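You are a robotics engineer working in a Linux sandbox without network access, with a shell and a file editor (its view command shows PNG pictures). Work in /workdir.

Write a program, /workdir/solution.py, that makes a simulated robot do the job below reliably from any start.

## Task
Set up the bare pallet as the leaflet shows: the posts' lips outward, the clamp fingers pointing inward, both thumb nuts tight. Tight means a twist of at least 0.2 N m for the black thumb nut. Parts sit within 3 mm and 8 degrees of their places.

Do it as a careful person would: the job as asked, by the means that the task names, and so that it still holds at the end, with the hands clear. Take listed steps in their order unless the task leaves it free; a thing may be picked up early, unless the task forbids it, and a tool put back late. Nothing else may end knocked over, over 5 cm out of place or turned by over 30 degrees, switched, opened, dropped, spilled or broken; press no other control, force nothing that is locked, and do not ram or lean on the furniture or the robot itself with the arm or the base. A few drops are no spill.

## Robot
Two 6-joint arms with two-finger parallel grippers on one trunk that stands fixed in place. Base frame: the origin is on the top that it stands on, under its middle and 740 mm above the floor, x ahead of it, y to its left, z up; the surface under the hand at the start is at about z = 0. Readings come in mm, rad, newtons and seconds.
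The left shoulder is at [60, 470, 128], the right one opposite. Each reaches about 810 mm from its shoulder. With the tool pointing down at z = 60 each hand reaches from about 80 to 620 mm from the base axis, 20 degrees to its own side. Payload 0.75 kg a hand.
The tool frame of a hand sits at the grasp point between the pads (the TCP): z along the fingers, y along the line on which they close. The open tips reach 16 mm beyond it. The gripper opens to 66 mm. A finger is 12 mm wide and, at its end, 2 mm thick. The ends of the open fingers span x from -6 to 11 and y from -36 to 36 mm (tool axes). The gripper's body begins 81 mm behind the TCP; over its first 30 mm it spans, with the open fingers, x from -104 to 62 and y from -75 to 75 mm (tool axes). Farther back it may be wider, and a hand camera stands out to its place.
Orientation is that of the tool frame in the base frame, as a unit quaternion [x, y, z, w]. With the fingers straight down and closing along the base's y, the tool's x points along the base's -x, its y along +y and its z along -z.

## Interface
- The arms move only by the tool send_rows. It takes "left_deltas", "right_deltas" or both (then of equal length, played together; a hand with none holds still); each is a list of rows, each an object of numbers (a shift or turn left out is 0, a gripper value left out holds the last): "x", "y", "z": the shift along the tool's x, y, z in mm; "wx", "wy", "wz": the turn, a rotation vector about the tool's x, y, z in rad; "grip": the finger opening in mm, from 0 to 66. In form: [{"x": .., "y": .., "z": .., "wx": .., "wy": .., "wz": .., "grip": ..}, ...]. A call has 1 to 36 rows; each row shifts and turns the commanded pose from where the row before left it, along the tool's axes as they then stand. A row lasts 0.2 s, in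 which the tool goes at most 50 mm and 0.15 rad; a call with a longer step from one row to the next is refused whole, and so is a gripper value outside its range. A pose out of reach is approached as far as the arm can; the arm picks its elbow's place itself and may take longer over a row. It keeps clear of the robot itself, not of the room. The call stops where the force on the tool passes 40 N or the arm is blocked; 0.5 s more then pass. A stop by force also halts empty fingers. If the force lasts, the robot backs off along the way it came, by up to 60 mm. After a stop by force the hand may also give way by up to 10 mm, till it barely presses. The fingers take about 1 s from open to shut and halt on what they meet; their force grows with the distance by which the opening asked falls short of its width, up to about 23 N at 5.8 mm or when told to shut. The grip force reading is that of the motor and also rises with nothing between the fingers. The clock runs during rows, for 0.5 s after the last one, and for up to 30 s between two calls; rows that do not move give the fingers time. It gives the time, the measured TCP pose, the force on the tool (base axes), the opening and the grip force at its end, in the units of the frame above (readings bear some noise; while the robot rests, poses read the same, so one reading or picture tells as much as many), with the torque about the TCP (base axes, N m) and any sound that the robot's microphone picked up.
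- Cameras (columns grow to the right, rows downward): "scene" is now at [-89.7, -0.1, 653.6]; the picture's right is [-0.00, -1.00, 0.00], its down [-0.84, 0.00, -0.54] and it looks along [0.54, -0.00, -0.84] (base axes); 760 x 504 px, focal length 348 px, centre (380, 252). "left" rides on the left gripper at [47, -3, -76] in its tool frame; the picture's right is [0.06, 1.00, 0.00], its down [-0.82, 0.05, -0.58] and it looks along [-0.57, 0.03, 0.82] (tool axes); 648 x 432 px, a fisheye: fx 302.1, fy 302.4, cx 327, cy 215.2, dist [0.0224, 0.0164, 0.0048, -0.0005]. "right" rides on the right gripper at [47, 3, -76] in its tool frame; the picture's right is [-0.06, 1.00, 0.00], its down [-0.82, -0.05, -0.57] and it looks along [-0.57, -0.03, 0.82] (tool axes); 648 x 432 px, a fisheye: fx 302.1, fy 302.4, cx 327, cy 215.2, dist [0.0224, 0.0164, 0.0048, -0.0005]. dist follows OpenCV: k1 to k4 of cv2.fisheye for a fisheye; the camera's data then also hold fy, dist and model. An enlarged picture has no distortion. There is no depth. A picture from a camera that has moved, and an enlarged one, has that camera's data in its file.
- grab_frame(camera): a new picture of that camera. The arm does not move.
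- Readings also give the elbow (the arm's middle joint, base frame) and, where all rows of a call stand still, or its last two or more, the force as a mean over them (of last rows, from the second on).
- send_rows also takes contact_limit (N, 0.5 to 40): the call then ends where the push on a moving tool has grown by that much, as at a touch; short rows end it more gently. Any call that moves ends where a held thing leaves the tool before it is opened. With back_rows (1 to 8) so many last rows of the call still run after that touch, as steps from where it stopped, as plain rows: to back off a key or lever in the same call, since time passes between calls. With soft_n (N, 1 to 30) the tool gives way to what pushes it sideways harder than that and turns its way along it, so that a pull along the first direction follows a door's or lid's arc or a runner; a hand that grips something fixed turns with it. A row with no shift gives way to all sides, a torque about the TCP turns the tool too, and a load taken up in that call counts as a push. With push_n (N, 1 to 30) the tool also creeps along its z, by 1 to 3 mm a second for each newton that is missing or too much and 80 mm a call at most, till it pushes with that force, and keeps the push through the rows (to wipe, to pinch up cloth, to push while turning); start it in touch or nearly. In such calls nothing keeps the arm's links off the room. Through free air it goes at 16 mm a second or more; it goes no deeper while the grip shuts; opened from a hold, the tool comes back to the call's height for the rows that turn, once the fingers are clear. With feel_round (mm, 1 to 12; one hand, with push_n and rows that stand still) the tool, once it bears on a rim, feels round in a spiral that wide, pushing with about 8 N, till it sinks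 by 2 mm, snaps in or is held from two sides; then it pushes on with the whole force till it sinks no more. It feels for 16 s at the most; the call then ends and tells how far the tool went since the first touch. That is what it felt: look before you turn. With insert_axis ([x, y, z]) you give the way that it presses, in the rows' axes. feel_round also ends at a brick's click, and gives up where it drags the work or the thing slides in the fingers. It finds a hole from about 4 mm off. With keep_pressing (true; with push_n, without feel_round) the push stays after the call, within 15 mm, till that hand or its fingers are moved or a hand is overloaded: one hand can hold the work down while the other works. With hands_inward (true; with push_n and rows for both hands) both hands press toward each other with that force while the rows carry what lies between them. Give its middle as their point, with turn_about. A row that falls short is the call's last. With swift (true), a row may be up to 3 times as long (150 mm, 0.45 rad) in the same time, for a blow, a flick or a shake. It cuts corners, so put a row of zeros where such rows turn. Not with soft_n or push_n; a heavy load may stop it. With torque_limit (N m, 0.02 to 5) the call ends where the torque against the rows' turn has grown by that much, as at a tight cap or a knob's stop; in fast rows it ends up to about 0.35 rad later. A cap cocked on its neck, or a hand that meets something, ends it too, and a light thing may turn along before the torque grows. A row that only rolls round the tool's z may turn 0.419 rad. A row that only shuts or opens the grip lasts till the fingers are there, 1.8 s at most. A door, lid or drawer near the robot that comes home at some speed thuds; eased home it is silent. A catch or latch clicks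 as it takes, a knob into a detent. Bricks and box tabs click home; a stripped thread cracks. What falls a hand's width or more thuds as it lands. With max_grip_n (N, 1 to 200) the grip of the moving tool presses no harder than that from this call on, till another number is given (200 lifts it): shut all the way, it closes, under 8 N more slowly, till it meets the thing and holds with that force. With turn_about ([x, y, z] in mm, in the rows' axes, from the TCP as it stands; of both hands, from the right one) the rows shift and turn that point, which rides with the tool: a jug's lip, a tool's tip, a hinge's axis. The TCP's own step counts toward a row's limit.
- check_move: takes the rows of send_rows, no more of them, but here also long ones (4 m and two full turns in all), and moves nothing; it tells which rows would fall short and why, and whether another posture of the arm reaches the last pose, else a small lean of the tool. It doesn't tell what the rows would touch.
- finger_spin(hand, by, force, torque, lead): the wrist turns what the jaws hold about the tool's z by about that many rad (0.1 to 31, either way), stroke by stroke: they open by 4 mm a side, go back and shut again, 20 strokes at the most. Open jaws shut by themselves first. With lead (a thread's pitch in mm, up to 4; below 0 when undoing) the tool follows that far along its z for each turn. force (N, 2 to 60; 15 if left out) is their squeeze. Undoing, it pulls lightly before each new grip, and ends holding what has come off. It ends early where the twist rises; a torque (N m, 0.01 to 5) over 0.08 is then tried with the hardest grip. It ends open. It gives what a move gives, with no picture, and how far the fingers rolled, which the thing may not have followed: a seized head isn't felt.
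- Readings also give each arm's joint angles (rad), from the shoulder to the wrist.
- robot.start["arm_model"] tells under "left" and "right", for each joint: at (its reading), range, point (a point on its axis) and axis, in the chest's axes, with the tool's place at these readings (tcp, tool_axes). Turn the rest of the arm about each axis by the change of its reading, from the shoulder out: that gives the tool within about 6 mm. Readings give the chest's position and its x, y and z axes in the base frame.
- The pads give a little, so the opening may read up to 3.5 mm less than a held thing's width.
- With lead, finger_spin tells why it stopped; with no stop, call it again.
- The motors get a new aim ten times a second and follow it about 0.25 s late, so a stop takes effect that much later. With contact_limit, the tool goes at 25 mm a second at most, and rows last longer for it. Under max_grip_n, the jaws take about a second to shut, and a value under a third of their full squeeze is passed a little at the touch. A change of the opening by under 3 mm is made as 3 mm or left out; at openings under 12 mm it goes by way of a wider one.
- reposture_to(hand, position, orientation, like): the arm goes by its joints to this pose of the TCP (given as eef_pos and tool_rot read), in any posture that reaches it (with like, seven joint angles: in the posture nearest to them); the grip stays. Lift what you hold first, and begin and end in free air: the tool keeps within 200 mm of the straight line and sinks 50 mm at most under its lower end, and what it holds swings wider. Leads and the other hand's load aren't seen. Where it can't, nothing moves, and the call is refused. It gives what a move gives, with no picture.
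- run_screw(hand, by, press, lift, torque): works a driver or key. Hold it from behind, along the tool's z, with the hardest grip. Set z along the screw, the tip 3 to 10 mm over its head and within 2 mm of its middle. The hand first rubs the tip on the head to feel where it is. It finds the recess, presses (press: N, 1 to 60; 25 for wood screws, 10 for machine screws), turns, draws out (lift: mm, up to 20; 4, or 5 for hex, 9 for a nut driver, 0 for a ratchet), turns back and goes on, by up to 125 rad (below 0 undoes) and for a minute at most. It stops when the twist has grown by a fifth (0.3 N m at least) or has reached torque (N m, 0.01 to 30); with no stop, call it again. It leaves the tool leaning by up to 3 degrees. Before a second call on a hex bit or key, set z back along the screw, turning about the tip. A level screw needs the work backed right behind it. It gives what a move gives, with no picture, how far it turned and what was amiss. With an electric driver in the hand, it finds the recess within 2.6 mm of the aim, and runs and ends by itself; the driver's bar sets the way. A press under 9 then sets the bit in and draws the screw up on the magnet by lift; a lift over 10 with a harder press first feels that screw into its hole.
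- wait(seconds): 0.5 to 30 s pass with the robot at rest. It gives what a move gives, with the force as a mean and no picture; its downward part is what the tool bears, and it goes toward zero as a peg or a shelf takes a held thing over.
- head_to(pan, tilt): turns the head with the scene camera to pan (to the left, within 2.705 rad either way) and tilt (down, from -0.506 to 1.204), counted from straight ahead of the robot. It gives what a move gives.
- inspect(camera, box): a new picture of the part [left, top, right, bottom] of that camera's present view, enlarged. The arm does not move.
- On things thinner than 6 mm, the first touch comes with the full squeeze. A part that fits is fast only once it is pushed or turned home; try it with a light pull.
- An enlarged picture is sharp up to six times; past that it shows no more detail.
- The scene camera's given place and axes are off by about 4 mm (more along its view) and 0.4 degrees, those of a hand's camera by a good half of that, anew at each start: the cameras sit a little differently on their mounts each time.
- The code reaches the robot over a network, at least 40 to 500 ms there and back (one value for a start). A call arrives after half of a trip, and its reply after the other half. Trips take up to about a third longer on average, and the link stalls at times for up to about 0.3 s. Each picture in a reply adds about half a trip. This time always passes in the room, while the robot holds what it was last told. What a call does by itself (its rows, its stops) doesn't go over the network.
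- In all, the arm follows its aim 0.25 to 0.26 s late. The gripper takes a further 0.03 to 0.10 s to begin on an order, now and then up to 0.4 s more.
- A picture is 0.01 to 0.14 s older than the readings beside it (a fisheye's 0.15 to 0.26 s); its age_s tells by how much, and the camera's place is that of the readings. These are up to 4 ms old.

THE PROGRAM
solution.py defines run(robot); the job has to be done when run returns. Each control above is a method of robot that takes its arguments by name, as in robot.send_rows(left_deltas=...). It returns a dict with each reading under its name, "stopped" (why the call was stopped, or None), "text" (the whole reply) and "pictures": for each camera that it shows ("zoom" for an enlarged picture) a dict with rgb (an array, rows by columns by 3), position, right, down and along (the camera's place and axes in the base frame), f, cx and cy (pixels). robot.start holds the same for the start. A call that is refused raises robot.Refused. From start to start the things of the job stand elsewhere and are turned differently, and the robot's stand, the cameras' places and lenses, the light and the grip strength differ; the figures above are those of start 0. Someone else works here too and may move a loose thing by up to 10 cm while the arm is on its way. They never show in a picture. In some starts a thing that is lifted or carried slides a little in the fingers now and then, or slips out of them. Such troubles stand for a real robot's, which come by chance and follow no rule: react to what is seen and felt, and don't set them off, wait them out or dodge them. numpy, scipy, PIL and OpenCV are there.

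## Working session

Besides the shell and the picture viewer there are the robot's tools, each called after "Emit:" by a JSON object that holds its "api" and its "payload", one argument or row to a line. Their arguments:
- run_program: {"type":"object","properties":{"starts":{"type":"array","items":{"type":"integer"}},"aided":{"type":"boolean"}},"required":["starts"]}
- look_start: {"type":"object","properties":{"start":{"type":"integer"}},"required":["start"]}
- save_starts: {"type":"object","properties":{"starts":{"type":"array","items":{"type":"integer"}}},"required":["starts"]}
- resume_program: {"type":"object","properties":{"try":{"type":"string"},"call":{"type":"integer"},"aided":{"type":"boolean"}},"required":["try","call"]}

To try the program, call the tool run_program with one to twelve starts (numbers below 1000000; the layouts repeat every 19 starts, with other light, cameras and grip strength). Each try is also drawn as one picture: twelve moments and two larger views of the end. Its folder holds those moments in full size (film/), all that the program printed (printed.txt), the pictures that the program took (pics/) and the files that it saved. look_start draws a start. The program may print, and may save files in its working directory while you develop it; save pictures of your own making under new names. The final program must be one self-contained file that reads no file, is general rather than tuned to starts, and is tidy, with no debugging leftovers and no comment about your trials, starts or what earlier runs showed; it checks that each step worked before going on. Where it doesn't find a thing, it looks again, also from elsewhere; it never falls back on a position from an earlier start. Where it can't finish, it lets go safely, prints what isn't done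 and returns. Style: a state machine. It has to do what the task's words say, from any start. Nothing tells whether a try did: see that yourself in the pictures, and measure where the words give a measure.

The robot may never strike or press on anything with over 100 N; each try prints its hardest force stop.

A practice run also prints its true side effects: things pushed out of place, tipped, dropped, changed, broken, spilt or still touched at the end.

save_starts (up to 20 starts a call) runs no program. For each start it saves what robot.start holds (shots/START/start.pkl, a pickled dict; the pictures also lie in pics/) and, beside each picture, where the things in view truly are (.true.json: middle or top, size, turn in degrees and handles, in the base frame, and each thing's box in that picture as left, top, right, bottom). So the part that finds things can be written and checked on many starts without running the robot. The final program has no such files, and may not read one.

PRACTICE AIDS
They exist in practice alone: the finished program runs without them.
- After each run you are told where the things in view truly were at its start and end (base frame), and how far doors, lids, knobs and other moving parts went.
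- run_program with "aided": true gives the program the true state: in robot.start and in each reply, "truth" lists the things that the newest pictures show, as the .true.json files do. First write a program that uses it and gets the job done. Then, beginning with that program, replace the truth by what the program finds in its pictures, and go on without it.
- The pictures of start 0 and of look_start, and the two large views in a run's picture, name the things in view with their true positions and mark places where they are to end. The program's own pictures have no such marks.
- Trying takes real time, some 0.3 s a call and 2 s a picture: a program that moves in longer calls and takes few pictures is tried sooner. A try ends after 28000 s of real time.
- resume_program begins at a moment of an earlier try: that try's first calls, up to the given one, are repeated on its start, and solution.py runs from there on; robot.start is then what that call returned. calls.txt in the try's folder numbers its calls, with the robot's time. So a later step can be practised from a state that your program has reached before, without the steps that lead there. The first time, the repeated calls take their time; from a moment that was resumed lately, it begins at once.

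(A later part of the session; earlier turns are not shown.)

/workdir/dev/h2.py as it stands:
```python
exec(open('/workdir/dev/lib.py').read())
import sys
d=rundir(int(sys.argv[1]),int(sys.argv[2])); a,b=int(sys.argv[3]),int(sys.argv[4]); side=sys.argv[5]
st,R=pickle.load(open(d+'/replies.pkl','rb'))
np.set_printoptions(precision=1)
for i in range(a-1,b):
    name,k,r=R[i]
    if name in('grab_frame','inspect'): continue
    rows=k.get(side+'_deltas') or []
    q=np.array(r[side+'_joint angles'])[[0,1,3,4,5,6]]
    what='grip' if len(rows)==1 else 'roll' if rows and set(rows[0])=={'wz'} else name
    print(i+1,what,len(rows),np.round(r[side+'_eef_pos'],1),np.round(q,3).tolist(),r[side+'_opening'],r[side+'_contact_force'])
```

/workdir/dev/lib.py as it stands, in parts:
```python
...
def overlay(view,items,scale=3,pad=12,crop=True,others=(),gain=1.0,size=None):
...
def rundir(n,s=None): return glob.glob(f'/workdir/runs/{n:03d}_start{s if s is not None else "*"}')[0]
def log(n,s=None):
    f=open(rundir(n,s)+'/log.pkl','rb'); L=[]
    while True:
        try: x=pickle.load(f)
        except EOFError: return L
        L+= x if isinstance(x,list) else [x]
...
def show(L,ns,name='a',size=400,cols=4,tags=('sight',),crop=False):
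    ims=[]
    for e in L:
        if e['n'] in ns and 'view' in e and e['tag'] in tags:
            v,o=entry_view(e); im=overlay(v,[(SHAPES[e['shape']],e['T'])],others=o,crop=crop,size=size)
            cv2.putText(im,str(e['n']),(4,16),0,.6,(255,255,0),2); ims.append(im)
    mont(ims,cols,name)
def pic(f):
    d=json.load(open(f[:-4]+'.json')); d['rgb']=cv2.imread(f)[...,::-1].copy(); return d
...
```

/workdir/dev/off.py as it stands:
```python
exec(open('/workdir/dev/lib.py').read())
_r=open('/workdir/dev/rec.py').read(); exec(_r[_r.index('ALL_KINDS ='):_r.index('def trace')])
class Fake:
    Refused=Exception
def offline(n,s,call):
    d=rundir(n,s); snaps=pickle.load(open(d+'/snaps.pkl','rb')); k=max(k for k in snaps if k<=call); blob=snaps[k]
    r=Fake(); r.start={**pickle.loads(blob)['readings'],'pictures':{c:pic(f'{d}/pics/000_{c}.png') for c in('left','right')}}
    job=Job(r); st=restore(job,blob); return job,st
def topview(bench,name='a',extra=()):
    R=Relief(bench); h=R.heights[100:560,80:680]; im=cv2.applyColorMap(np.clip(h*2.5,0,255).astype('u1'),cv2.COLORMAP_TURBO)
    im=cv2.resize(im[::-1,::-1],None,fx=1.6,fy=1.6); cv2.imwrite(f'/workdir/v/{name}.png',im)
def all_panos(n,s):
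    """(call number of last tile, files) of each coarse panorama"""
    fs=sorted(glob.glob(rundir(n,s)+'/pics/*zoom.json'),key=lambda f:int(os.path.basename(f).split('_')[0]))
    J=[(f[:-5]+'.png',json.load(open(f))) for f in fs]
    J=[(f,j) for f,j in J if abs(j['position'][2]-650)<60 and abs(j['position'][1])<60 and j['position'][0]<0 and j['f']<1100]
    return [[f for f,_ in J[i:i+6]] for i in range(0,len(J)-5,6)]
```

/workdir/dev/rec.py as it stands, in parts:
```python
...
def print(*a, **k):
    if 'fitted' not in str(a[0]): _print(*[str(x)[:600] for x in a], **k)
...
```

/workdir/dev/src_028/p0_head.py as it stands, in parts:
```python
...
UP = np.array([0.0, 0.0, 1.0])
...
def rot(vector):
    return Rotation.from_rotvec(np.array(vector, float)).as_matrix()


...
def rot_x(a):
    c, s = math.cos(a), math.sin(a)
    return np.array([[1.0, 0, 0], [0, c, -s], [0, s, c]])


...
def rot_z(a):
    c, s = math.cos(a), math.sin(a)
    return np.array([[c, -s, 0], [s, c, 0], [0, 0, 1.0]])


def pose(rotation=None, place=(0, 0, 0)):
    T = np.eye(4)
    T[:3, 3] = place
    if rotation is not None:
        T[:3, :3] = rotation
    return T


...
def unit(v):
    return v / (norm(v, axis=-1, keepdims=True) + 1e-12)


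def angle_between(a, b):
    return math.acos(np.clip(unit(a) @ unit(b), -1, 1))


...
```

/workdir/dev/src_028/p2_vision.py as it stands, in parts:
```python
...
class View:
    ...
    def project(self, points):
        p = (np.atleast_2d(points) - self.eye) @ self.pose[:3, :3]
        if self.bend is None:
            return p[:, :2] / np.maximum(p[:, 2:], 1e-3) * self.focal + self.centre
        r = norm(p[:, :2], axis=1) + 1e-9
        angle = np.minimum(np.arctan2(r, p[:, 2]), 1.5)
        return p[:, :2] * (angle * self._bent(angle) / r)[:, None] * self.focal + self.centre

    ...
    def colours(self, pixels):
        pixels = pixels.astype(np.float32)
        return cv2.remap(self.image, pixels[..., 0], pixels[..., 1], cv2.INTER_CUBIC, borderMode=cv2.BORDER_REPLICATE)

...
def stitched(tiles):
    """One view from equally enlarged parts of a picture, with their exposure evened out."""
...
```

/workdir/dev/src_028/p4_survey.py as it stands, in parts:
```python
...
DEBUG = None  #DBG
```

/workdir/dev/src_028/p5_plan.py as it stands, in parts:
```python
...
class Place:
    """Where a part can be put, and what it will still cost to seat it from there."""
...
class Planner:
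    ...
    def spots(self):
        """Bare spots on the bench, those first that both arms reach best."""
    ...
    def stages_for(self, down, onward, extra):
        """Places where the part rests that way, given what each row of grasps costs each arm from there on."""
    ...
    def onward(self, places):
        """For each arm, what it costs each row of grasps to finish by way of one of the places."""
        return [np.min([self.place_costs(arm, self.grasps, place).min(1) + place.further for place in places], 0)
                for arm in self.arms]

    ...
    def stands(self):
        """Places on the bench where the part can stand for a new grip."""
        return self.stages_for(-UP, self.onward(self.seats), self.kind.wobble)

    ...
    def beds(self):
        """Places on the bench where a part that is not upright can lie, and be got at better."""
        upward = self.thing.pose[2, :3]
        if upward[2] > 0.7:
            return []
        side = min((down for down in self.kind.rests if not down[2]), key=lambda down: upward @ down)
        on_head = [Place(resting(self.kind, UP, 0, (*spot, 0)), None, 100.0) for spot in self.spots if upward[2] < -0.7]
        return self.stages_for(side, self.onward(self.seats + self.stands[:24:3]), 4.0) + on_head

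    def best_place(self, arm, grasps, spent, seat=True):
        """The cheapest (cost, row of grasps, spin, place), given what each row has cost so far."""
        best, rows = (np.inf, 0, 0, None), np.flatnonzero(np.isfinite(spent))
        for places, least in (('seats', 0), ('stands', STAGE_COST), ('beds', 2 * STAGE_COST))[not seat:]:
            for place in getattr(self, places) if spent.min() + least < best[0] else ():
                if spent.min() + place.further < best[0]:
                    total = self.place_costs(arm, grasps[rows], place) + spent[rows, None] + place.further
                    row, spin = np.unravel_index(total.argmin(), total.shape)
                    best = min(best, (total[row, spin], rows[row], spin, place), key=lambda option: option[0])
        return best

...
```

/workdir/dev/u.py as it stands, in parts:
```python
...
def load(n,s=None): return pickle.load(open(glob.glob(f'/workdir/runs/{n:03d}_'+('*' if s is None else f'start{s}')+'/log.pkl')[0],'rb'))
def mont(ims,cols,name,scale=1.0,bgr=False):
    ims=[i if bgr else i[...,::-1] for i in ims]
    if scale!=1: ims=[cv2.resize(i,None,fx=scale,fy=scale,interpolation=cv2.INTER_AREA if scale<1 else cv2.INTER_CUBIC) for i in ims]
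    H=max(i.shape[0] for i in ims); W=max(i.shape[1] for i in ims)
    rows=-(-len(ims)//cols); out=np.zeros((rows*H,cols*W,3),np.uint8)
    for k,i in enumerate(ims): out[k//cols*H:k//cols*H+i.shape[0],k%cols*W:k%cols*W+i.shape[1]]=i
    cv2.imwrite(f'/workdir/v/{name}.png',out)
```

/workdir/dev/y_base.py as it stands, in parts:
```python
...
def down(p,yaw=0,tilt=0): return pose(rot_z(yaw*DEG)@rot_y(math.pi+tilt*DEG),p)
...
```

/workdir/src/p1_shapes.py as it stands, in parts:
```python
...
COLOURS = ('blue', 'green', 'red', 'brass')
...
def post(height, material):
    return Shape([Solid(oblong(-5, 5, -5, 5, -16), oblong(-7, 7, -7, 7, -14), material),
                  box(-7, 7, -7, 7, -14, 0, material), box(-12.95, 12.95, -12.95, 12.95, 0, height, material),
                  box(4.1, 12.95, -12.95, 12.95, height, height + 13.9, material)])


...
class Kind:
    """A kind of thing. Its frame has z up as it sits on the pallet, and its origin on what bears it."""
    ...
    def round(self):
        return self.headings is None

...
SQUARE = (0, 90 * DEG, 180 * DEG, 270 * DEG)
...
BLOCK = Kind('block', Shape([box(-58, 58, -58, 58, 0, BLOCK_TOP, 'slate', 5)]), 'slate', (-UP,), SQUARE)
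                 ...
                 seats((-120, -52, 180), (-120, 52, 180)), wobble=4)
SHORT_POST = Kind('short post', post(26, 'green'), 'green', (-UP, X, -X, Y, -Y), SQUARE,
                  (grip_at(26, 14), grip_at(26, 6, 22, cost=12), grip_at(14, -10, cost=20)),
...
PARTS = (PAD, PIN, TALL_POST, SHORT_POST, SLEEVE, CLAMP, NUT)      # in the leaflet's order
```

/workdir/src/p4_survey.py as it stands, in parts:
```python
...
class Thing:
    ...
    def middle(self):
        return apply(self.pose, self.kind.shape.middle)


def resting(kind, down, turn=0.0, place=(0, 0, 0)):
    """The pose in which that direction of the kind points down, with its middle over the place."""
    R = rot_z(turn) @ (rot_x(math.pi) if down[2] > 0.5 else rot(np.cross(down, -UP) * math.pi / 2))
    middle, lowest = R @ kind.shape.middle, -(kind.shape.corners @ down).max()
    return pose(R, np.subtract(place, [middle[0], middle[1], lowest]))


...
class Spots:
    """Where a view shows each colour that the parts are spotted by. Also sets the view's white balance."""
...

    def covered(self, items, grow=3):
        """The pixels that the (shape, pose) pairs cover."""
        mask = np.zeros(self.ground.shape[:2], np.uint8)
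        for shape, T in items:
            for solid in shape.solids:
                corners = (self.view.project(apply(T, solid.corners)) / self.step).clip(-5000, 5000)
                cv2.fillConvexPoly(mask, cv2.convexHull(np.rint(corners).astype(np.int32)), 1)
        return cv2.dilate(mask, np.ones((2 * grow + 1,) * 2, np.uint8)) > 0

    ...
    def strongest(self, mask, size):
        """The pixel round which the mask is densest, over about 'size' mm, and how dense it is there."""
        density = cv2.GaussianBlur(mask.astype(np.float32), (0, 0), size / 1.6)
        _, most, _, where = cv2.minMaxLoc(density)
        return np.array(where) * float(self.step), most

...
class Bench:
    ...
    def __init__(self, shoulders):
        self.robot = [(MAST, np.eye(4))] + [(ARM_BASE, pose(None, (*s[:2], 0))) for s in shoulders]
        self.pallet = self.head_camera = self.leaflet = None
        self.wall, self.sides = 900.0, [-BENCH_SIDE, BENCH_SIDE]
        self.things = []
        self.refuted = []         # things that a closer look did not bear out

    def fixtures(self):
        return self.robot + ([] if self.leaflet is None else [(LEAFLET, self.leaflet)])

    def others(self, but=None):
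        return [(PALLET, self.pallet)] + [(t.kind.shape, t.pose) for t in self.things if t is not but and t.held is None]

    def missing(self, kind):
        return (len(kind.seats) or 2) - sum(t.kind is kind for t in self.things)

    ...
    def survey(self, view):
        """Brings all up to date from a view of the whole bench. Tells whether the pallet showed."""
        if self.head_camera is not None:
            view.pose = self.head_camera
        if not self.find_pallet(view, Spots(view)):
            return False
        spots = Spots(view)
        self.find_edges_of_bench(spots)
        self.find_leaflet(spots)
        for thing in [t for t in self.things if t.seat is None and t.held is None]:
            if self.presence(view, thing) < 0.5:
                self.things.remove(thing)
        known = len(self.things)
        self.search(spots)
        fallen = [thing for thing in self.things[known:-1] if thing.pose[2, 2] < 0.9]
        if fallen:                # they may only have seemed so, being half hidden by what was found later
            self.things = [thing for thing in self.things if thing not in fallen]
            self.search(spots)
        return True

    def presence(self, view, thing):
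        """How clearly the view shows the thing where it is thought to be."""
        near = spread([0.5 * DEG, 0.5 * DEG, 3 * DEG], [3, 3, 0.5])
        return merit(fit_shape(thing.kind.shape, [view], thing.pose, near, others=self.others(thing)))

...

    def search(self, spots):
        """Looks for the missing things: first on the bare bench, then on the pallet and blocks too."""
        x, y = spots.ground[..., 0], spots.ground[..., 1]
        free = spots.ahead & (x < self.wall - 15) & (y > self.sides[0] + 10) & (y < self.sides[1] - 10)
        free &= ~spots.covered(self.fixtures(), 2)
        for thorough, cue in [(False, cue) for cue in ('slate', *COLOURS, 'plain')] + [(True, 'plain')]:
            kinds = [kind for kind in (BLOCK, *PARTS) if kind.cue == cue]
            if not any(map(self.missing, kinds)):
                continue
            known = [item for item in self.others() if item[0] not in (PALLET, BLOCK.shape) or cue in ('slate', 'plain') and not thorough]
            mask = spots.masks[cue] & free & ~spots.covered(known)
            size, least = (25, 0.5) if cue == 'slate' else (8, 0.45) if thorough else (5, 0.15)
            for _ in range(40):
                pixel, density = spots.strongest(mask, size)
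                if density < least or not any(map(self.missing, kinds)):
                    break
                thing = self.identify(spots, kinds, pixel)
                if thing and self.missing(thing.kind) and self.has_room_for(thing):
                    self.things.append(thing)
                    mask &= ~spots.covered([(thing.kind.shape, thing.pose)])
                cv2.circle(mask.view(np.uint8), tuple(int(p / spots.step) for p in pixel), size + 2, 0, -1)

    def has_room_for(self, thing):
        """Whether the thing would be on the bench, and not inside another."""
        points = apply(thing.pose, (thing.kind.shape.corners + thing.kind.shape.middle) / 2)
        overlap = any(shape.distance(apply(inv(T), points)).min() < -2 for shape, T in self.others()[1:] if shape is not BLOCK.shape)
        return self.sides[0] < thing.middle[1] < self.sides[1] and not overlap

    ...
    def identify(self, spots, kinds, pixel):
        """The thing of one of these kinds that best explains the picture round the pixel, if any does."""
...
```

```bash
cd /workdir/runs/028_start89; grep "TROUBLE\|DROP\| plan \|shove\|place\| align" trace.txt | head -64 | cut -c1-170; cd ../028_start67;  grep "TROUBLE\|DROP\| plan \|shove" trace.txt | tail -12 | cut -c1-170
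```

```text
36 84 plan rest pad [259.8 137.2  15.9] up 1.00 left cost 0.0 tilt 0 11 ((0, 0, 13),) 0.0
43 106 place [385.09 106.57  32.  ] True tilt 1 [0.83 0.56 1.33 0.01 1.24 0.  ]
45 111 DROP rest pad 8 [392.8, 101.9, 143.9]
45 111 TROUBLE the held thing left the tool
53 117 plan rest pad [197.8 369.   15.9] up 1.00 left cost 2.4 tilt 15 11 ((0, 0, 13),) 0.0
61 170 place [385.1  106.57  32.  ] True tilt 15 [ 0.85  0.4   1.62 -0.03  0.86  0.04]
69 188 align [ 1.1 -1.9  4.9 -0.7 -0.9 -0. ] 2.5 1.1 [-0.6  8.   3.  -0.8  1.8 -0.6]
72 193 align [ 2.9  0.8  4.8  0.1 -1.   0.2] 3.3 1.0 [ 1.4 11.1  5.6  1.1  0.3 -1.7]
75 198 align [ 3.3  0.3  5.   0.  -0.7  0.2] 3.5 0.7 [ 3.2 13.6  9.4  3.4 -1.4 -2.7]
78 203 align [ 4.   1.7  5.  -0.2 -1.   0.5] 4.6 1.0 [ 6.7 16.9 11.9  5.2 -2.7 -3.8]
81 207 align [ 3.2 -0.   4.8  0.  -1.6  0.4] 3.7 1.6 [ 7.9 19.4 15.3  8.2 -3.6 -7.5]
81 207 TROUBLE the rest pad does not line up with its seat
90 218 place [385.11 106.56  32.  ] True tilt 14 [ 0.83  0.42  1.6   0.03  0.88 -0.01]
92 257 DROP rest pad 15 [390.2, 104.0, 136.0]
92 257 TROUBLE the held thing left the tool
100 262 plan rest pad [395.8  84.5  46. ] up -0.01 right cost 18.1 tilt 55 11 ((0, 0, 13),) 0.0
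110 320 place [385.64 -13.44  32.  ] True tilt 35 [ 1.03  0.47  1.62 -0.48  0.58 -2.2 ]
118 338 align [ 1.2  2.8 -0.8  0.6 -0.6  0.1] 3.3 0.9 [-1.1  0.3  3.7  7.9  7.3 -7.5]
121 342 align [-0.1 -0.4  0.8  0.   0.2  0.1] 0.4 0.2 [-0.2  1.7  3.4  3.1  7.1 -2.1]
156 537 TROUBLE no hand can get at the rest pad
180 677 TROUBLE no hand can get at the rest pad
204 819 TROUBLE no hand can get at the rest pad
226 927 plan rest pad [ 64.5 178.8  14. ] up -0.00 left cost 13.2 tilt 40 11 ((0, 0, 13),) 0.0
229 946 TROUBLE the rest pad is not where it was seen
254 1061 TROUBLE no hand can get at the rest pad
278 1203 TROUBLE no hand can get at the rest pad
306 1412 plan rest pad [412.6 111.5  58. ] up -1.00 left cost 30.2 tilt 50 11 ((0, 0, 13),) 0.0
314 1463 place [220.  85.  14.] False tilt 40 [1.01 0.23 2.25 1.44 0.35 1.23]
330 1497 plan rest pad [219.7  83.8  14. ] up 0.00 left cost 8.1 tilt 40 11 ((0, 0, 13),) 0.0
338 1523 place [385.1  106.57  32.  ] True tilt 50 [ 0.55  0.85  1.05  0.75  1.71 -2.19]
346 1541 align [ 0.4 -1.3  2.2 -0.2 -0.4  0. ] 1.4 0.4 [-1.9  5.4  0.3  0.3  3.8  0.9]
349 1546 align [-1.3  0.6  0.1  0.1 -0.1  0.1] 1.4 0.1 [-2.   8.5 -6.  -0.1  6.2  2.5]
352 1551 align [-0.1 -0.  -0.3 -0.1  0.2  0. ] 0.2 0.2 [-1.8  8.  -5.9 -0.6  6.1  2.7]
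366 1572 plan locating pin [325.6 275.2  21.9] up 1.00 left cost 0.0 tilt 0 11 ((0, 0, 14),) 0.0
373 1593 place [327.07 111.31  32.  ] True tilt 0 [0.92 0.44 1.54 0.   1.16 0.09]
375 1596 DROP locating pin 1 [334.7, 272.9, 170.9]
375 1596 TROUBLE the held thing left the tool
383 1600 plan locating pin [325.7 275.1  21.9] up 1.00 left cost 1.0 tilt 0 11 ((0, 0, 14),) 0.0
391 1624 place [327.08 111.3   32.  ] True tilt 0 [ 0.93  0.43  1.55 -0.01  1.16  0.1 ]
399 1638 align [-1.  -2.3 -0.  -0.9 -0.6  0.1] 2.7 1.0 [-3.1  2.2 -5.4 -3.4 12.1 -4. ]
402 1643 align [-0.1  0.1  0.2  0.1 -0.2 -0.1] 0.1 0.2 [-3.4  2.1 -5.  -2.8 11.1 -3.8]
416 1662 plan locating pin [325.5 337.3  21.9] up 1.00 left cost 4.2 tilt 15 11 ((0, 0, 14),) 0.0
423 1683 place [443.62  -8.17  32.  ] True tilt 14 [ 0.88  0.89  0.74  0.04  1.26 -0.22]
425 1687 DROP locating pin 3 [360.7, 302.2, 185.3]
425 1687 TROUBLE the held thing left the tool
433 1691 plan locating pin [342.7 289.2  29.3] up 0.01 left cost 12.3 tilt 40 11 ((0, 0, 14),) 0.0
441 1717 place [443.62  -8.17  32.  ] True tilt 50 [ 1.13  0.78  1.18 -0.98  0.99  1.58]
449 1735 align [-0.9 -0.3  3.3 -0.6 -0.3 -0.1] 1.0 0.7 [ -1.4  12.3 -14.9   7.2  10.  -12.6]
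452 1740 align [ 0.4 -0.6 -0.2  0.2 -0.   0.3] 0.7 0.2 [ -1.8   8.7  -8.1   5.3   4.8 -10.2]
466 1760 plan tall post [470.8 406.9  15.9] up 1.00 left cost 0.0 tilt 1 11 ((0, 0, 22), (0, 0, 32)) 0.0
473 1782 place [332.79 171.3   32.  ] True tilt 0 [ 0.83  0.27  1.74 -0.    1.12 -0.78]
481 1798 align [-0.8 -1.7 -0.6 -0.2  0.1  0.3] 1.9 0.4 [-1.4 -0.3 -1.5 -5.4  5.3 -3.5]
484 1802 align [ 0.7 -0.   1.9 -0.2 -0.2  0.1] 0.7 0.2 [-1.   1.7 -1.1 -4.9  4.9 -3.9]
498 1820 plan tall post [556.  360.2  15.7] up 1.00 left cost 0.3 tilt 1 11 ((0, 0, 22), (0, 0, 32)) 0.0
505 1842 place [436.74 171.8   32.  ] True tilt 1 [ 0.67  0.5   1.37 -0.    1.27 -2.51]
514 1863 align [-1.  -1.7  1.9 -0.3 -0.1  0.1] 2.1 0.3 [-1.8  4.   0.  -5.  -0.1 -2.2]
517 1867 align [ 0.4 -0.1 -0.1  0.2 -0.1 -0.1] 0.4 0.2 [-2.3  3.1  1.4 -3.6 -0.9 -2.2]
531 1889 plan short post [ 47.3 177.7  15.7] up 1.00 left cost 1.6 tilt 20 11 ((0, 0, 14),) 0.0
539 1915 place [333.92 -63.72  32.  ] True tilt 20 [ 1.03  0.76  1.01  0.21  1.08 -0.65]
541 1919 DROP short post 2 [64.0, 161.5, 173.7]
541 1919 TROUBLE the held thing left the tool
549 1928 plan short post [603.2 258.4  15.8] up 1.00 left cost 5.8 tilt 30 11 ((0, 0, 14),) 0.0
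556 1952 place [333.92 -63.72  32.  ] True tilt 31 [ 1.26  0.87  0.87 -0.54  1.27  1.35]
564 1968 align [-0.2 -0.8  5.2 -0.7 -0.2  0.1] 1.0 0.7 [-0.4 12.1 -6.3  0.4  5.  -5.7]
290 691 TROUBLE the held thing left the tool
301 713 DROP short post 20 [392.5, -157.4, 202.6]
301 713 TROUBLE the held thing left the tool
309 721 plan short post [153.2 362.8  15.8] up 1.00 left cost 14.6 tilt 15 11 ((0, 0, 14),) 0.0
332 782 plan short post [219.1  19.5  16. ] up 1.00 right cost 0.0 tilt 0 11 ((0, 0, 14),) 0.0
407 1010 TROUBLE a short post is nowhere to be seen
444 1120 plan short post [ 186.9 -175.7   13. ] up 0.00 left cost 27.7 tilt 45 11 ((0, 0, 14),) 0.0
448 1142 TROUBLE the short post is not where it was seen
494 1297 TROUBLE a short post is nowhere to be seen
531 1406 plan short post [ 203.2 -166.7   16. ] up 1.00 right cost 0.4 tilt 10 11 ((0, 0, 14),) 0.0
533 1417 TROUBLE the short post is not where it was seen
579 1578 TROUBLE a short post is nowhere to be seen
```

```bash
cd /workdir/dev; python3 h2.py 28 89 56 84 left; python3 - <<'E'
exec(open('/workdir/dev/off.py').read())
L=log(28,89)
for e in L:
    if e['tag']=='survey' and e['n']<140: print(e['n'],[(t['centre'],t['tilt']) for t in e['truth'] if 'pad' in t['name']],[(n,T[:3,3].round(),T[2,2].round(1)) for n,T in e['things'] if 'pad' in n])
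show(L,[63,64,68,69,80,81],'a',size=600,cols=3,tags=('sight','pallet'))
E
```

```text
57 send_rows 24 [202.6 368.7  39.7] [0.764, -0.209, 2.517, -0.147, 1.068, 2.649] 62.0 [-0.7, 0.2, 0.9]
59 grip 1 [202.7 368.7  39.7] [0.764, -0.209, 2.517, -0.147, 1.068, 2.649] 26.4 [-0.4, -0.2, -0.2]
60 send_rows 10 [203.4 368.5  88.8] [0.763, -0.333, 2.424, -0.134, 1.279, 2.615] 26.4 [-0.2, -1.0, -1.5]
62 send_rows 33 [391.5 103.3 141.7] [0.846, 0.323, 1.442, -0.028, 1.134, 0.031] 26.4 [0.9, -0.5, -0.4]
65 send_rows 21 [390.6 103.1  86.1] [0.848, 0.372, 1.56, -0.033, 0.965, 0.035] 26.4 [1.7, -1.7, -0.2]
67 send_rows 11 [391.3 102.3  82. ] [0.848, 0.365, 1.59, -0.035, 0.913, 0.038] 26.4 [-0.1, 0.4, 7.3]
70 send_rows 11 [393.3 104.7  81.7] [0.843, 0.372, 1.581, -0.035, 0.93, 0.037] 26.4 [-0.8, 0.3, 12.1]
73 send_rows 11 [393.8 104.2  81.6] [0.838, 0.374, 1.576, -0.021, 0.93, 0.024] 26.4 [0.0, 2.9, 14.8]
76 send_rows 11 [394.7 105.7  81.5] [0.833, 0.372, 1.58, -0.012, 0.929, 0.021] 26.4 [-0.9, 2.8, 17.3]
79 send_rows 11 [393.9 103.8  80.8] [0.833, 0.377, 1.573, -0.003, 0.935, 0.016] 26.6 [-0.9, 3.2, 19.2]
82 reposture_to 0 [394.2 103.6  80.8] [0.833, 0.377, 1.573, -0.002, 0.932, 0.016] 26.6 [-0.4, 2.3, 9.1]
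83 send_rows 11 [391.9 106.3 134.9] [0.833, 0.328, 1.457, -0.003, 1.121, 0.016] 26.6 [1.2, 0.2, -2.3]
84 send_rows 21 [334.9 468.5 217.1] [0.009, -0.271, 1.895, -0.005, 1.525, -0.04] 26.6 [2.2, 0.1, -0.3]
36 [([264.0, 136.0, 21.0], 0), ([204.0, 368.0, 21.0], 0)] [('rest pad', array([198., 369.,  16.]), np.float64(1.0)), ('rest pad', array([260., 137.,  16.]), np.float64(1.0))]
53 [([416.0, 112.0, 53.0], 180), ([204.0, 368.0, 21.0], 0)] [('rest pad', array([198., 369.,  16.]), np.float64(1.0))]
90 [([416.0, 109.0, 53.0], 180), ([329.0, 469.0, 200.0], 14)] [('rest pad', array([197., 369.,  15.]), np.float64(1.0))]
100 [([417.0, 109.0, 53.0], 180), ([400.0, 78.0, 46.0], 90)] [('rest pad', array([396.,  85.,  46.]), np.float64(-0.0))]
136 [([417.0, 110.0, 53.0], 180), ([390.0, -15.0, 37.0], 0)] [('rest pad', array([386., -13.,  32.]), np.float64(1.0))]
```

View /workdir/v/a.png

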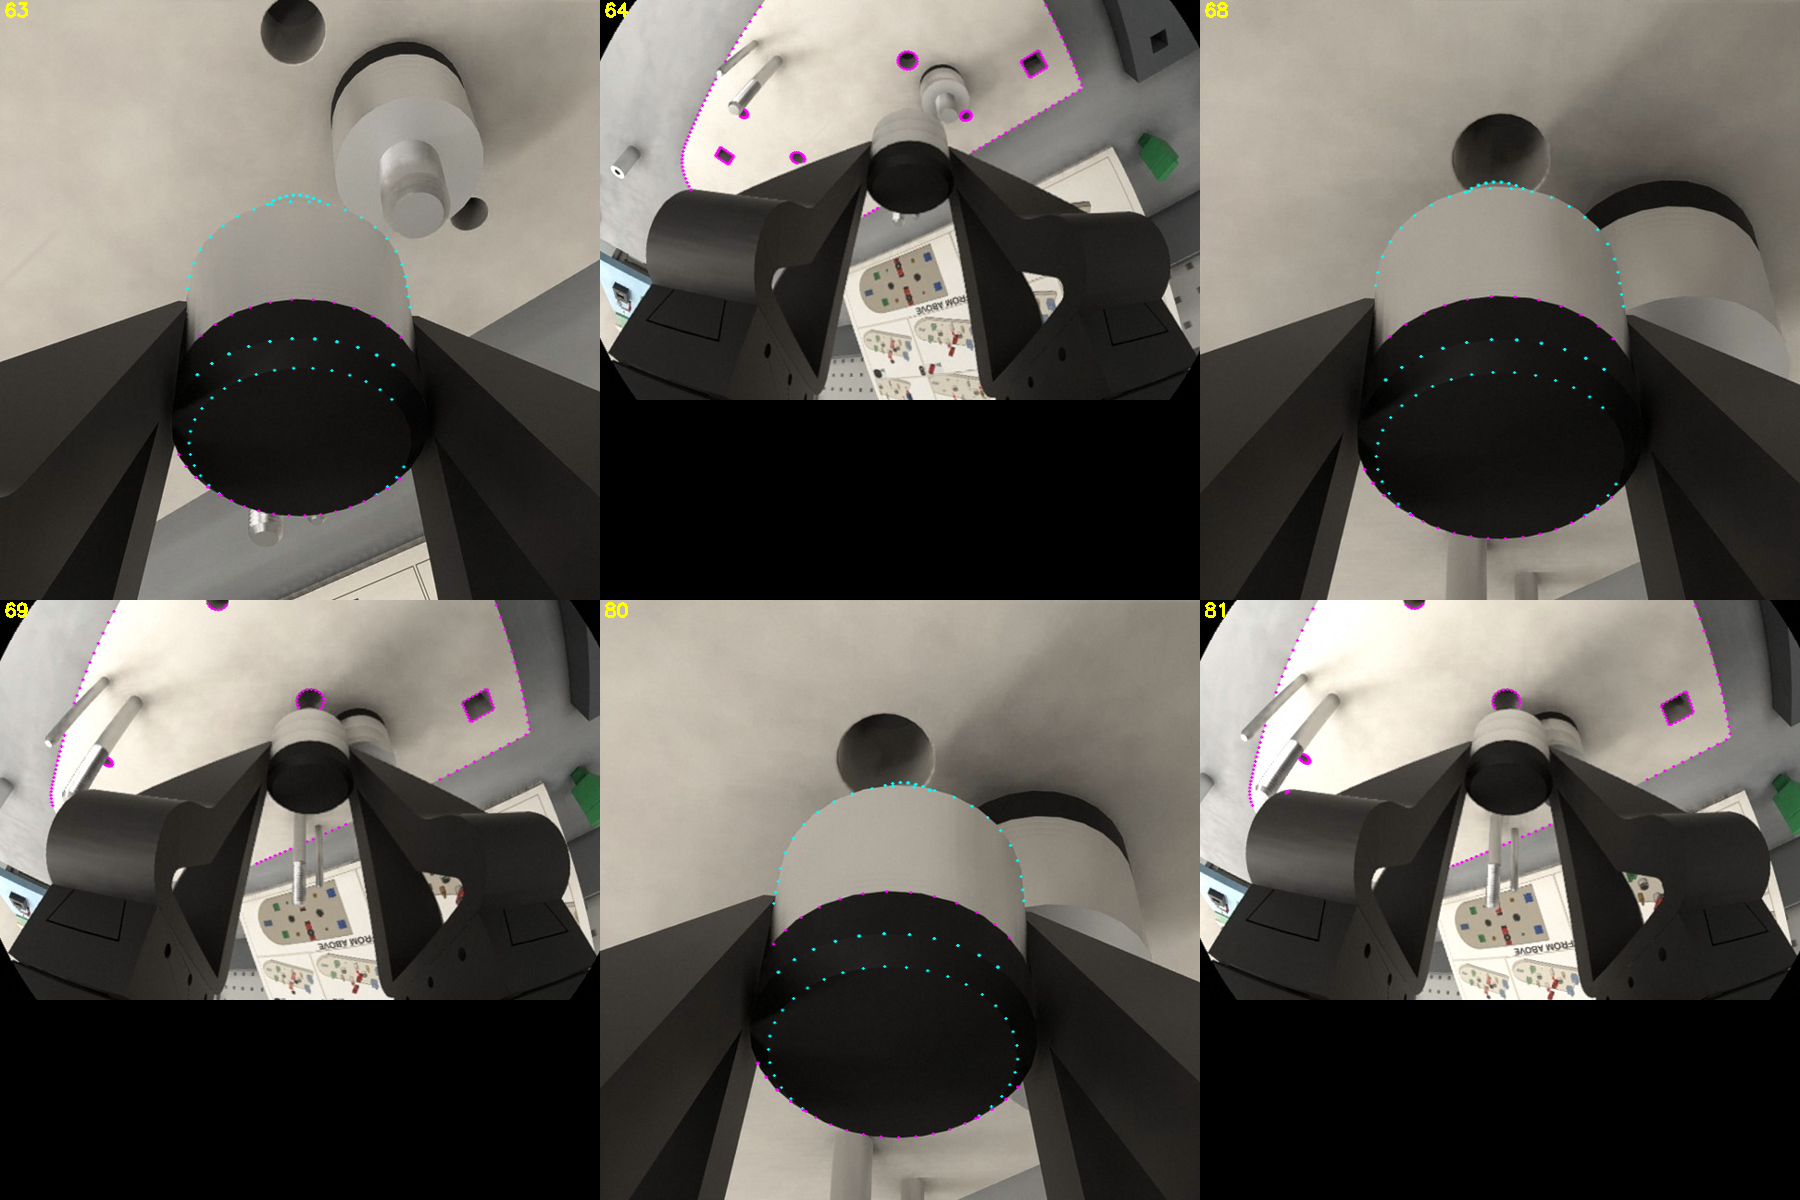

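```bash
cd /workdir/dev; cat >> off.py <<'E'
def pano_at(n,s,call):
    """the panorama that ends at about that call"""
    st,R=pickle.load(open(rundir(n,s)+'/replies.pkl','rb'))
    calls=[i+1 for i,(name,k,r) in enumerate(R) if name=='inspect' and k['camera']=='scene' and k['box'][2]-k['box'][0]==285]
    P=all_panos(n,s); ends=calls[5::6]; i=max(i for i,e in enumerate(ends) if e<=call)
    return stitched([pic(f) for f in P[i]])
E
cat > l1.py <<'E'
exec(open('/workdir/dev/off.py').read())
import sys
n,s,c=map(int,sys.argv[1:4])
job,_=offline(n,s,c); b=job.bench; v=pano_at(n,s,c); DEBUG=[]
print([(t.kind.name,t.middle.round()) for t in b.things if t.seat is None and t.held is None][:0])
t0=time.time(); b.survey(v); print('%.0f s'%(time.time()-t0),'missing',[k.name for k in (BLOCK,*PARTS) if b.missing(k)],[(t.kind.name,t.middle.round(),t.pose[2,2].round(1)) for t in b.things if t.pose[2,2]<.9])
sp=Spots(v); im=overlay(v,[(t.kind.shape,t.pose) for t in b.things],crop=False,scale=1)
m=cv2.resize(sp.masks['plain'].astype('u1'),None,fx=sp.step,fy=sp.step,interpolation=0)[:im.shape[0],:im.shape[1]]>0
im2=im.copy(); im2[:m.shape[0],:m.shape[1]][m]=(255,128,0)
for px,fits in DEBUG:
    if isinstance(px,str): continue
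    w=max([f[0] for f in fits],default=0); cv2.putText(im2,'%.0f'%(100*w),tuple(int(p) for p in px),0,.5,(0,0,255),1); cv2.circle(im2,tuple(int(p) for p in px),2,(0,0,255),-1)
mont([im[100:650,400:1650],im2[100:650,400:1650]],1,'a')
E
python3 l1.py 28 89 136
```

```text
[]
36 s missing ['rest pad'] []
```

View /workdir/v/a.png

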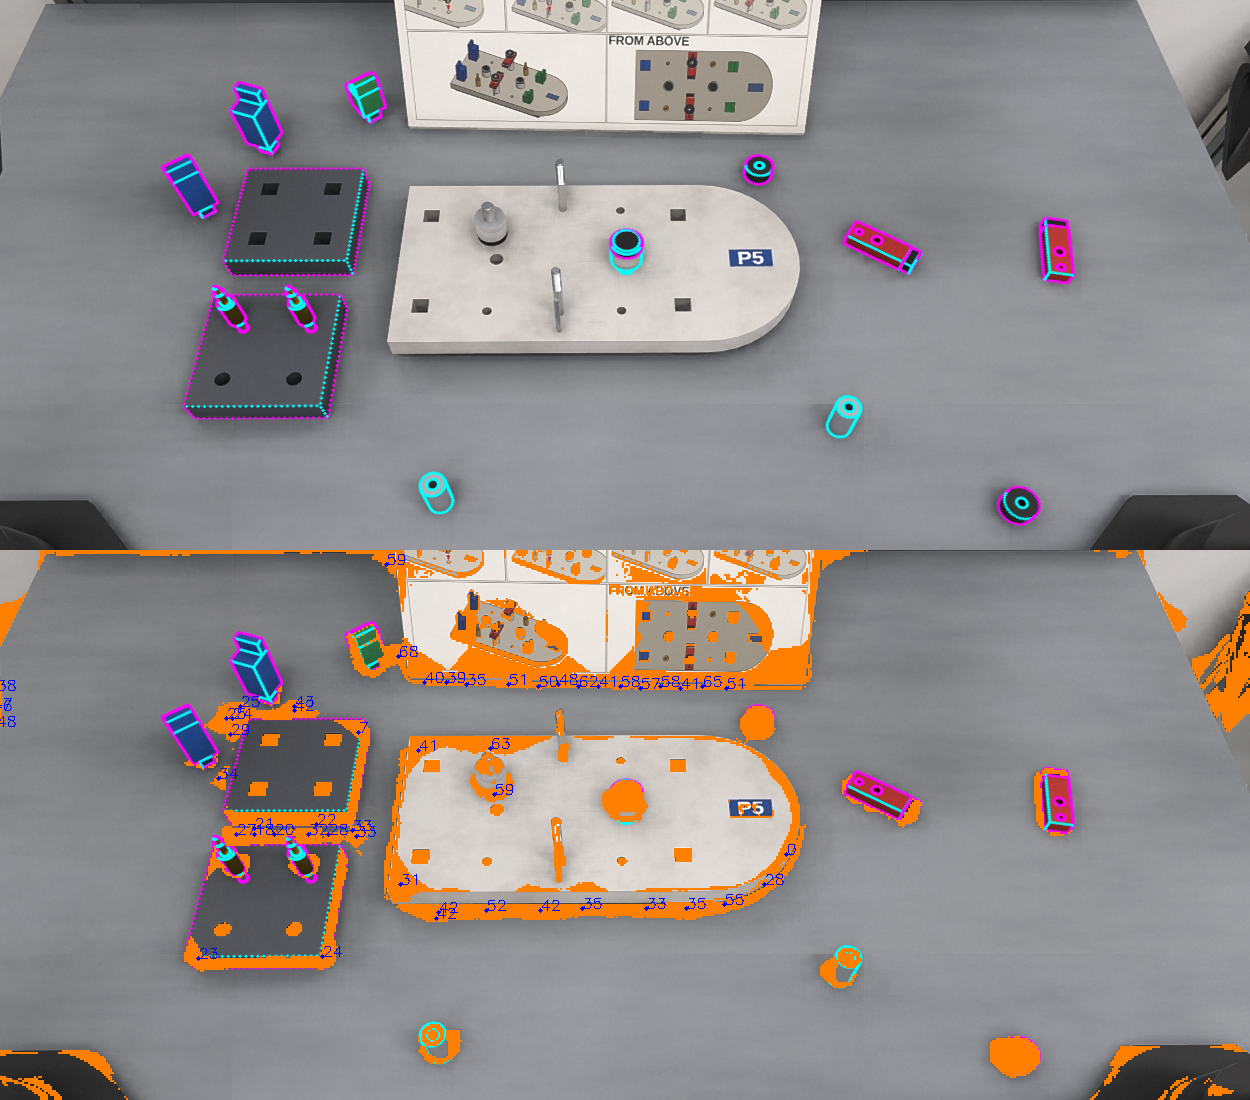

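```bash
cd /workdir/src; python3 - <<'E'
s=open('p4_survey.py').read()
s=s.replace("""    R = rot_z(turn) @ (rot_x(math.pi) if down[2] > 0.5 else rot(np.cross(down, -UP) * math.pi / 2))""",
"""    R = rot_z(turn) @ (rot_x(math.pi) if down[2] > 0.99 else rot(unit(np.cross(down, -UP)) * angle_between(down, -UP)))""")
s=s.replace('''    def covered(self, items, grow=3):''','''    def changed_since(self, earlier):
        """The pixels that differ from an earlier view from the same place."""
        points = self.ground.reshape(-1, 3)
        now, then = (view.colours(view.project(points).reshape(*self.inside.shape, 2)) for view in (self.view, earlier))
        return (abs(now - then) > 0.08 * (now + then)).any(2)

    def covered(self, items, grow=3):''')
s=s.replace("self.pallet = self.head_camera = self.leaflet = None","self.pallet = self.head_camera = self.leaflet = self.first_view = None")
old=s[s.index("        known = len(self.things)\n"):s.index("    def presence")]
new='''        self.first_view = self.first_view or view
        known, changed = len(self.things), spots.changed_since(self.first_view)
        self.search(spots, changed)
        fallen = [thing for thing in self.things[known:-1] if thing.pose[2, 2] < 0.9]
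        if fallen:                # they may only have seemed so, being half hidden by what was found later
            self.things = [thing for thing in self.things if thing not in fallen]
            self.search(spots, changed)
        return True

'''
s=s.replace(old,new)
old=s[s.index("    def search(self, spots)"):s.index("    def has_room_for")]
new='''    def search(self, spots, changed=False):
        """Looks for the missing things. Grey parts come last: where the picture has changed, on the bench, anywhere."""
        x, y = spots.ground[..., 0], spots.ground[..., 1]
        free = spots.ahead & (x < self.wall - 15) & (y > self.sides[0] + 10) & (y < self.sides[1] - 10)
        free &= ~spots.covered(self.fixtures(), 2)
        self.search_for(spots, 'slate', free & ~spots.covered(self.others()), 25, 0.5)
        for colour in COLOURS:
            self.search_for(spots, colour, free, 5, 0.15)
        self.search_for(spots, 'plain', free & changed, 10, 0.12)
        self.search_for(spots, 'plain', free & ~spots.covered(self.others()), 5, 0.15)
        self.search_for(spots, 'plain', free, 8, 0.45)

    def search_for(self, spots, cue, within, size, least):
        """Tries to identify a thing wherever the cue is at least so dense over 'size' mm."""
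        kinds = [kind for kind in (BLOCK, *PARTS) if kind.cue == cue]
        mask = spots.masks[cue] & within & ~spots.covered([item for item in self.others()[1:] if item[0] is not BLOCK.shape])
        for _ in range(40):
            pixel, density = spots.strongest(mask, size)
            if density < least or not any(map(self.missing, kinds)):
                return
            thing = self.identify(spots, kinds, pixel)
            if thing and self.missing(thing.kind) and self.has_room_for(thing):
                self.things.append(thing)
                mask &= ~spots.covered([(thing.kind.shape, thing.pose)])
            cv2.circle(mask.view(np.uint8), tuple(int(p / spots.step) for p in pixel), min(size, 7) + 2 * (size // 5), 0, -1)

'''
new=new.replace("min(size, 7) + 2 * (size // 5)","size + 2")
s=s.replace(old,new)
open('p4_survey.py','w').write(s)

s=open('p1_shapes.py').read()
s=s.replace("""SHORT_POST = Kind('short post', post(26, 'green'), 'green', (-UP, X, -X, Y, -Y), SQUARE,""","""SHORT_POST = Kind('short post', post(26, 'green'), 'green', (-UP, X, -X, Y, -Y, unit(np.array([-13.9, 0, 17.05]))), SQUARE,""")
open('p1_shapes.py','w').write(s)

s=open('p5_plan.py').read()
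old=s[s.index("        side = min((down for down"):s.index("    def best_place")]
new='''        rests = sorted(self.kind.rests, key=lambda down: upward @ down)
        side = next(down for down in rests if not down[2])
        on_head = [Place(resting(self.kind, rests[0], 0, (*spot, 0)), None, 100.0) for spot in self.spots if upward[2] < -0.7]
        return self.stages_for(side, self.onward(self.seats + self.stands[:24:3]), 4.0) + on_head

'''
s=s.replace(old,new)
open('p5_plan.py','w').write(s)
E
cd ../dev; python3 - <<'E'
s=open('l1.py').read()
s=s.replace("t0=time.time(); b.survey(v)","f=pano_at(n,s,12); f.pose=b.head_camera; Spots(f); b.first_view=f\nb.things=[t for t in b.things if t.held is None]\nt0=time.time(); b.survey(v)")
s=s.replace("m=cv2.resize(sp.masks['plain']","m=cv2.resize((sp.masks['plain']&sp.changed_since(f))")
s+="\nprint([(t['name'],t['centre'],t['tilt']) for t in [e for e in log(n,s) if e['n']<=c][-1]['truth'] if t['tilt']>20])\n"
s+="print([(px.round(),[(t.kind.name,'%.2f'%w,'%.1f'%t.pose[2,2]) for w,t,f in sorted(fits,key=lambda x:-x[0])[:3]]) for px,fits in DEBUG if not isinstance(px,str)][-2:])"
open('l1.py','w').write(s)
E
python3 l1.py 28 67 340;  python3 l1.py 28 68 831; python3 l1.py 28 89 53; python3 l1.py 28 89 136
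```

```text
[]
2 s missing [] [('short post', array([ 208., -160.,   19.]), np.float64(-0.8))]
[('short corner post', [209.0, -163.0, 19.0], 141)]
[(array([1196.,  540.]), [('short post', '0.86', '-0.8'), ('short post', '0.86', '-0.8'), ('short post', '0.85', '-0.8')])]
[]
2 s missing ['clamp finger'] [('spacer sleeve', array([519., -75.,  10.]), np.float64(-0.0))]
[('spacer sleeve', [349.0, -439.0, 10.0], 90)]
[(array([1534.,  244.]), [('clamp finger', '0.17', '1.0'), ('clamp finger', '0.16', '1.0'), ('clamp finger', '0.14', '1.0')])]
[]
3 s missing [] [('rest pad', array([411., 113.,  53.]), np.float64(-1.0))]
[('rest pad', [416.0, 112.0, 53.0], 180)]
[(array([394., 254.]), [('thumb nut', '0.45', '0.0'), ('thumb nut', '0.44', '-0.0'), ('thumb nut', '0.41', '-0.0')]), (array([890., 334.]), [('rest pad', '0.83', '-1.0'), ('spacer sleeve', '0.58', '0.0'), ('spacer sleeve', '0.58', '-0.0')])]
[]
2 s missing [] [('rest pad', array([413., 112.,  53.]), np.float64(-1.0))]
[('rest pad', [417.0, 110.0, 53.0], 180)]
[(array([890., 330.]), [('rest pad', '0.84', '-1.0'), ('spacer sleeve', '0.60', '0.0'), ('spacer sleeve', '0.60', '-0.0')])]
```

View /workdir/v/a.png

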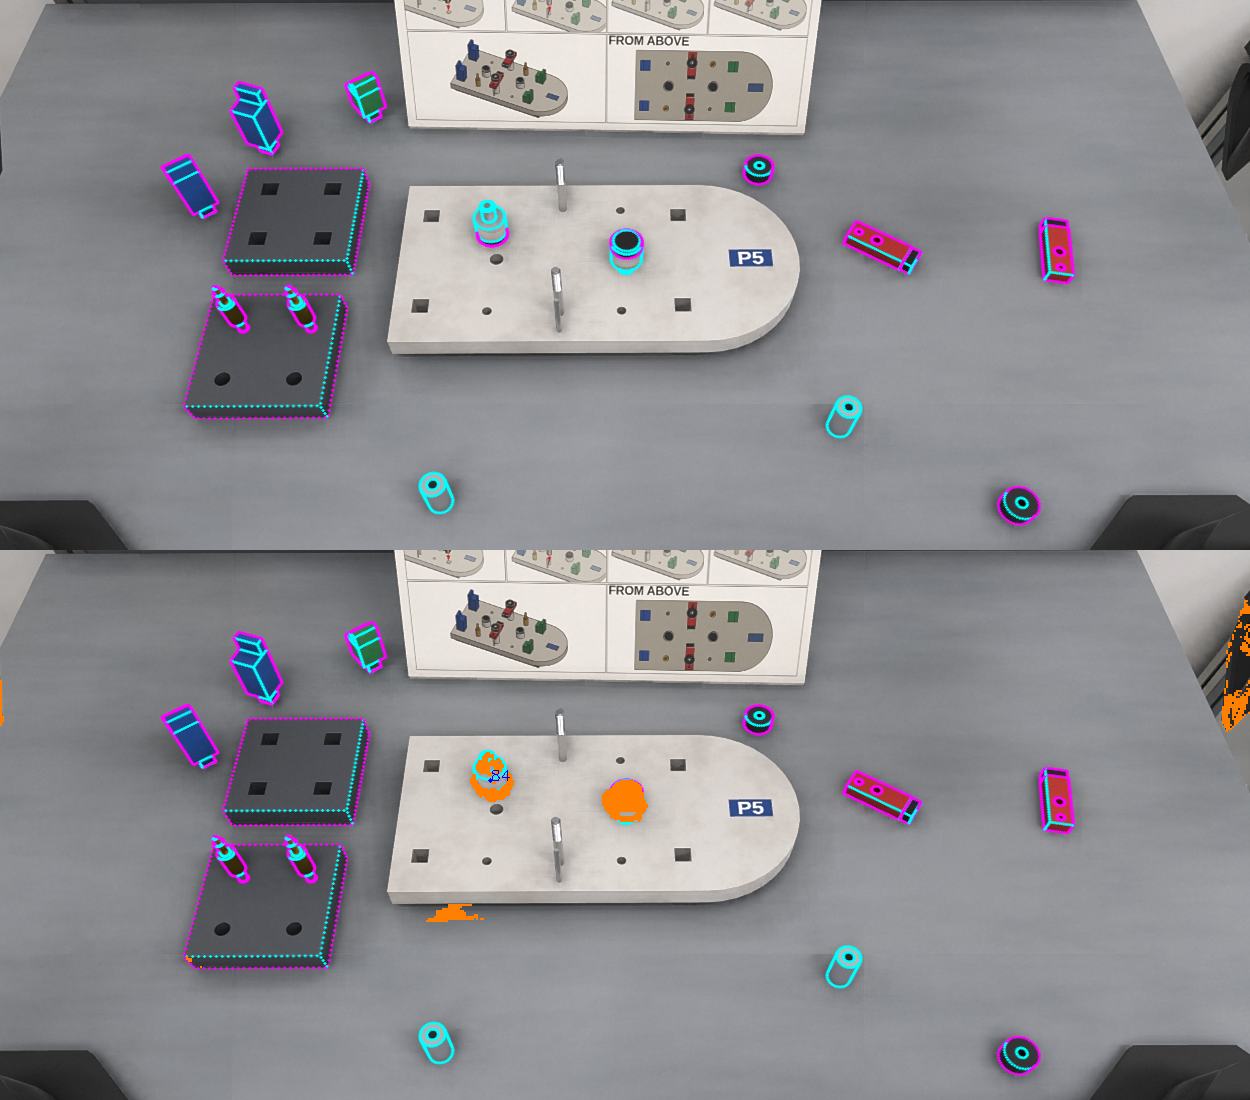

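```bash
cd /workdir/dev; sed -i 's/mont(\[im\[100:650,400:1650\],im2\[100:650,400:1650\]\],1,.a.)/mont([im2[50:650,400:1850]],1,"a")/' l1.py; python3 l1.py 28 68 831
```

```text
[]
1 s missing ['clamp finger'] [('spacer sleeve', array([519., -75.,  10.]), np.float64(-0.0))]
[('spacer sleeve', [349.0, -439.0, 10.0], 90)]
[(array([1534.,  244.]), [('clamp finger', '0.17', '1.0'), ('clamp finger', '0.16', '1.0'), ('clamp finger', '0.14', '1.0')])]
```

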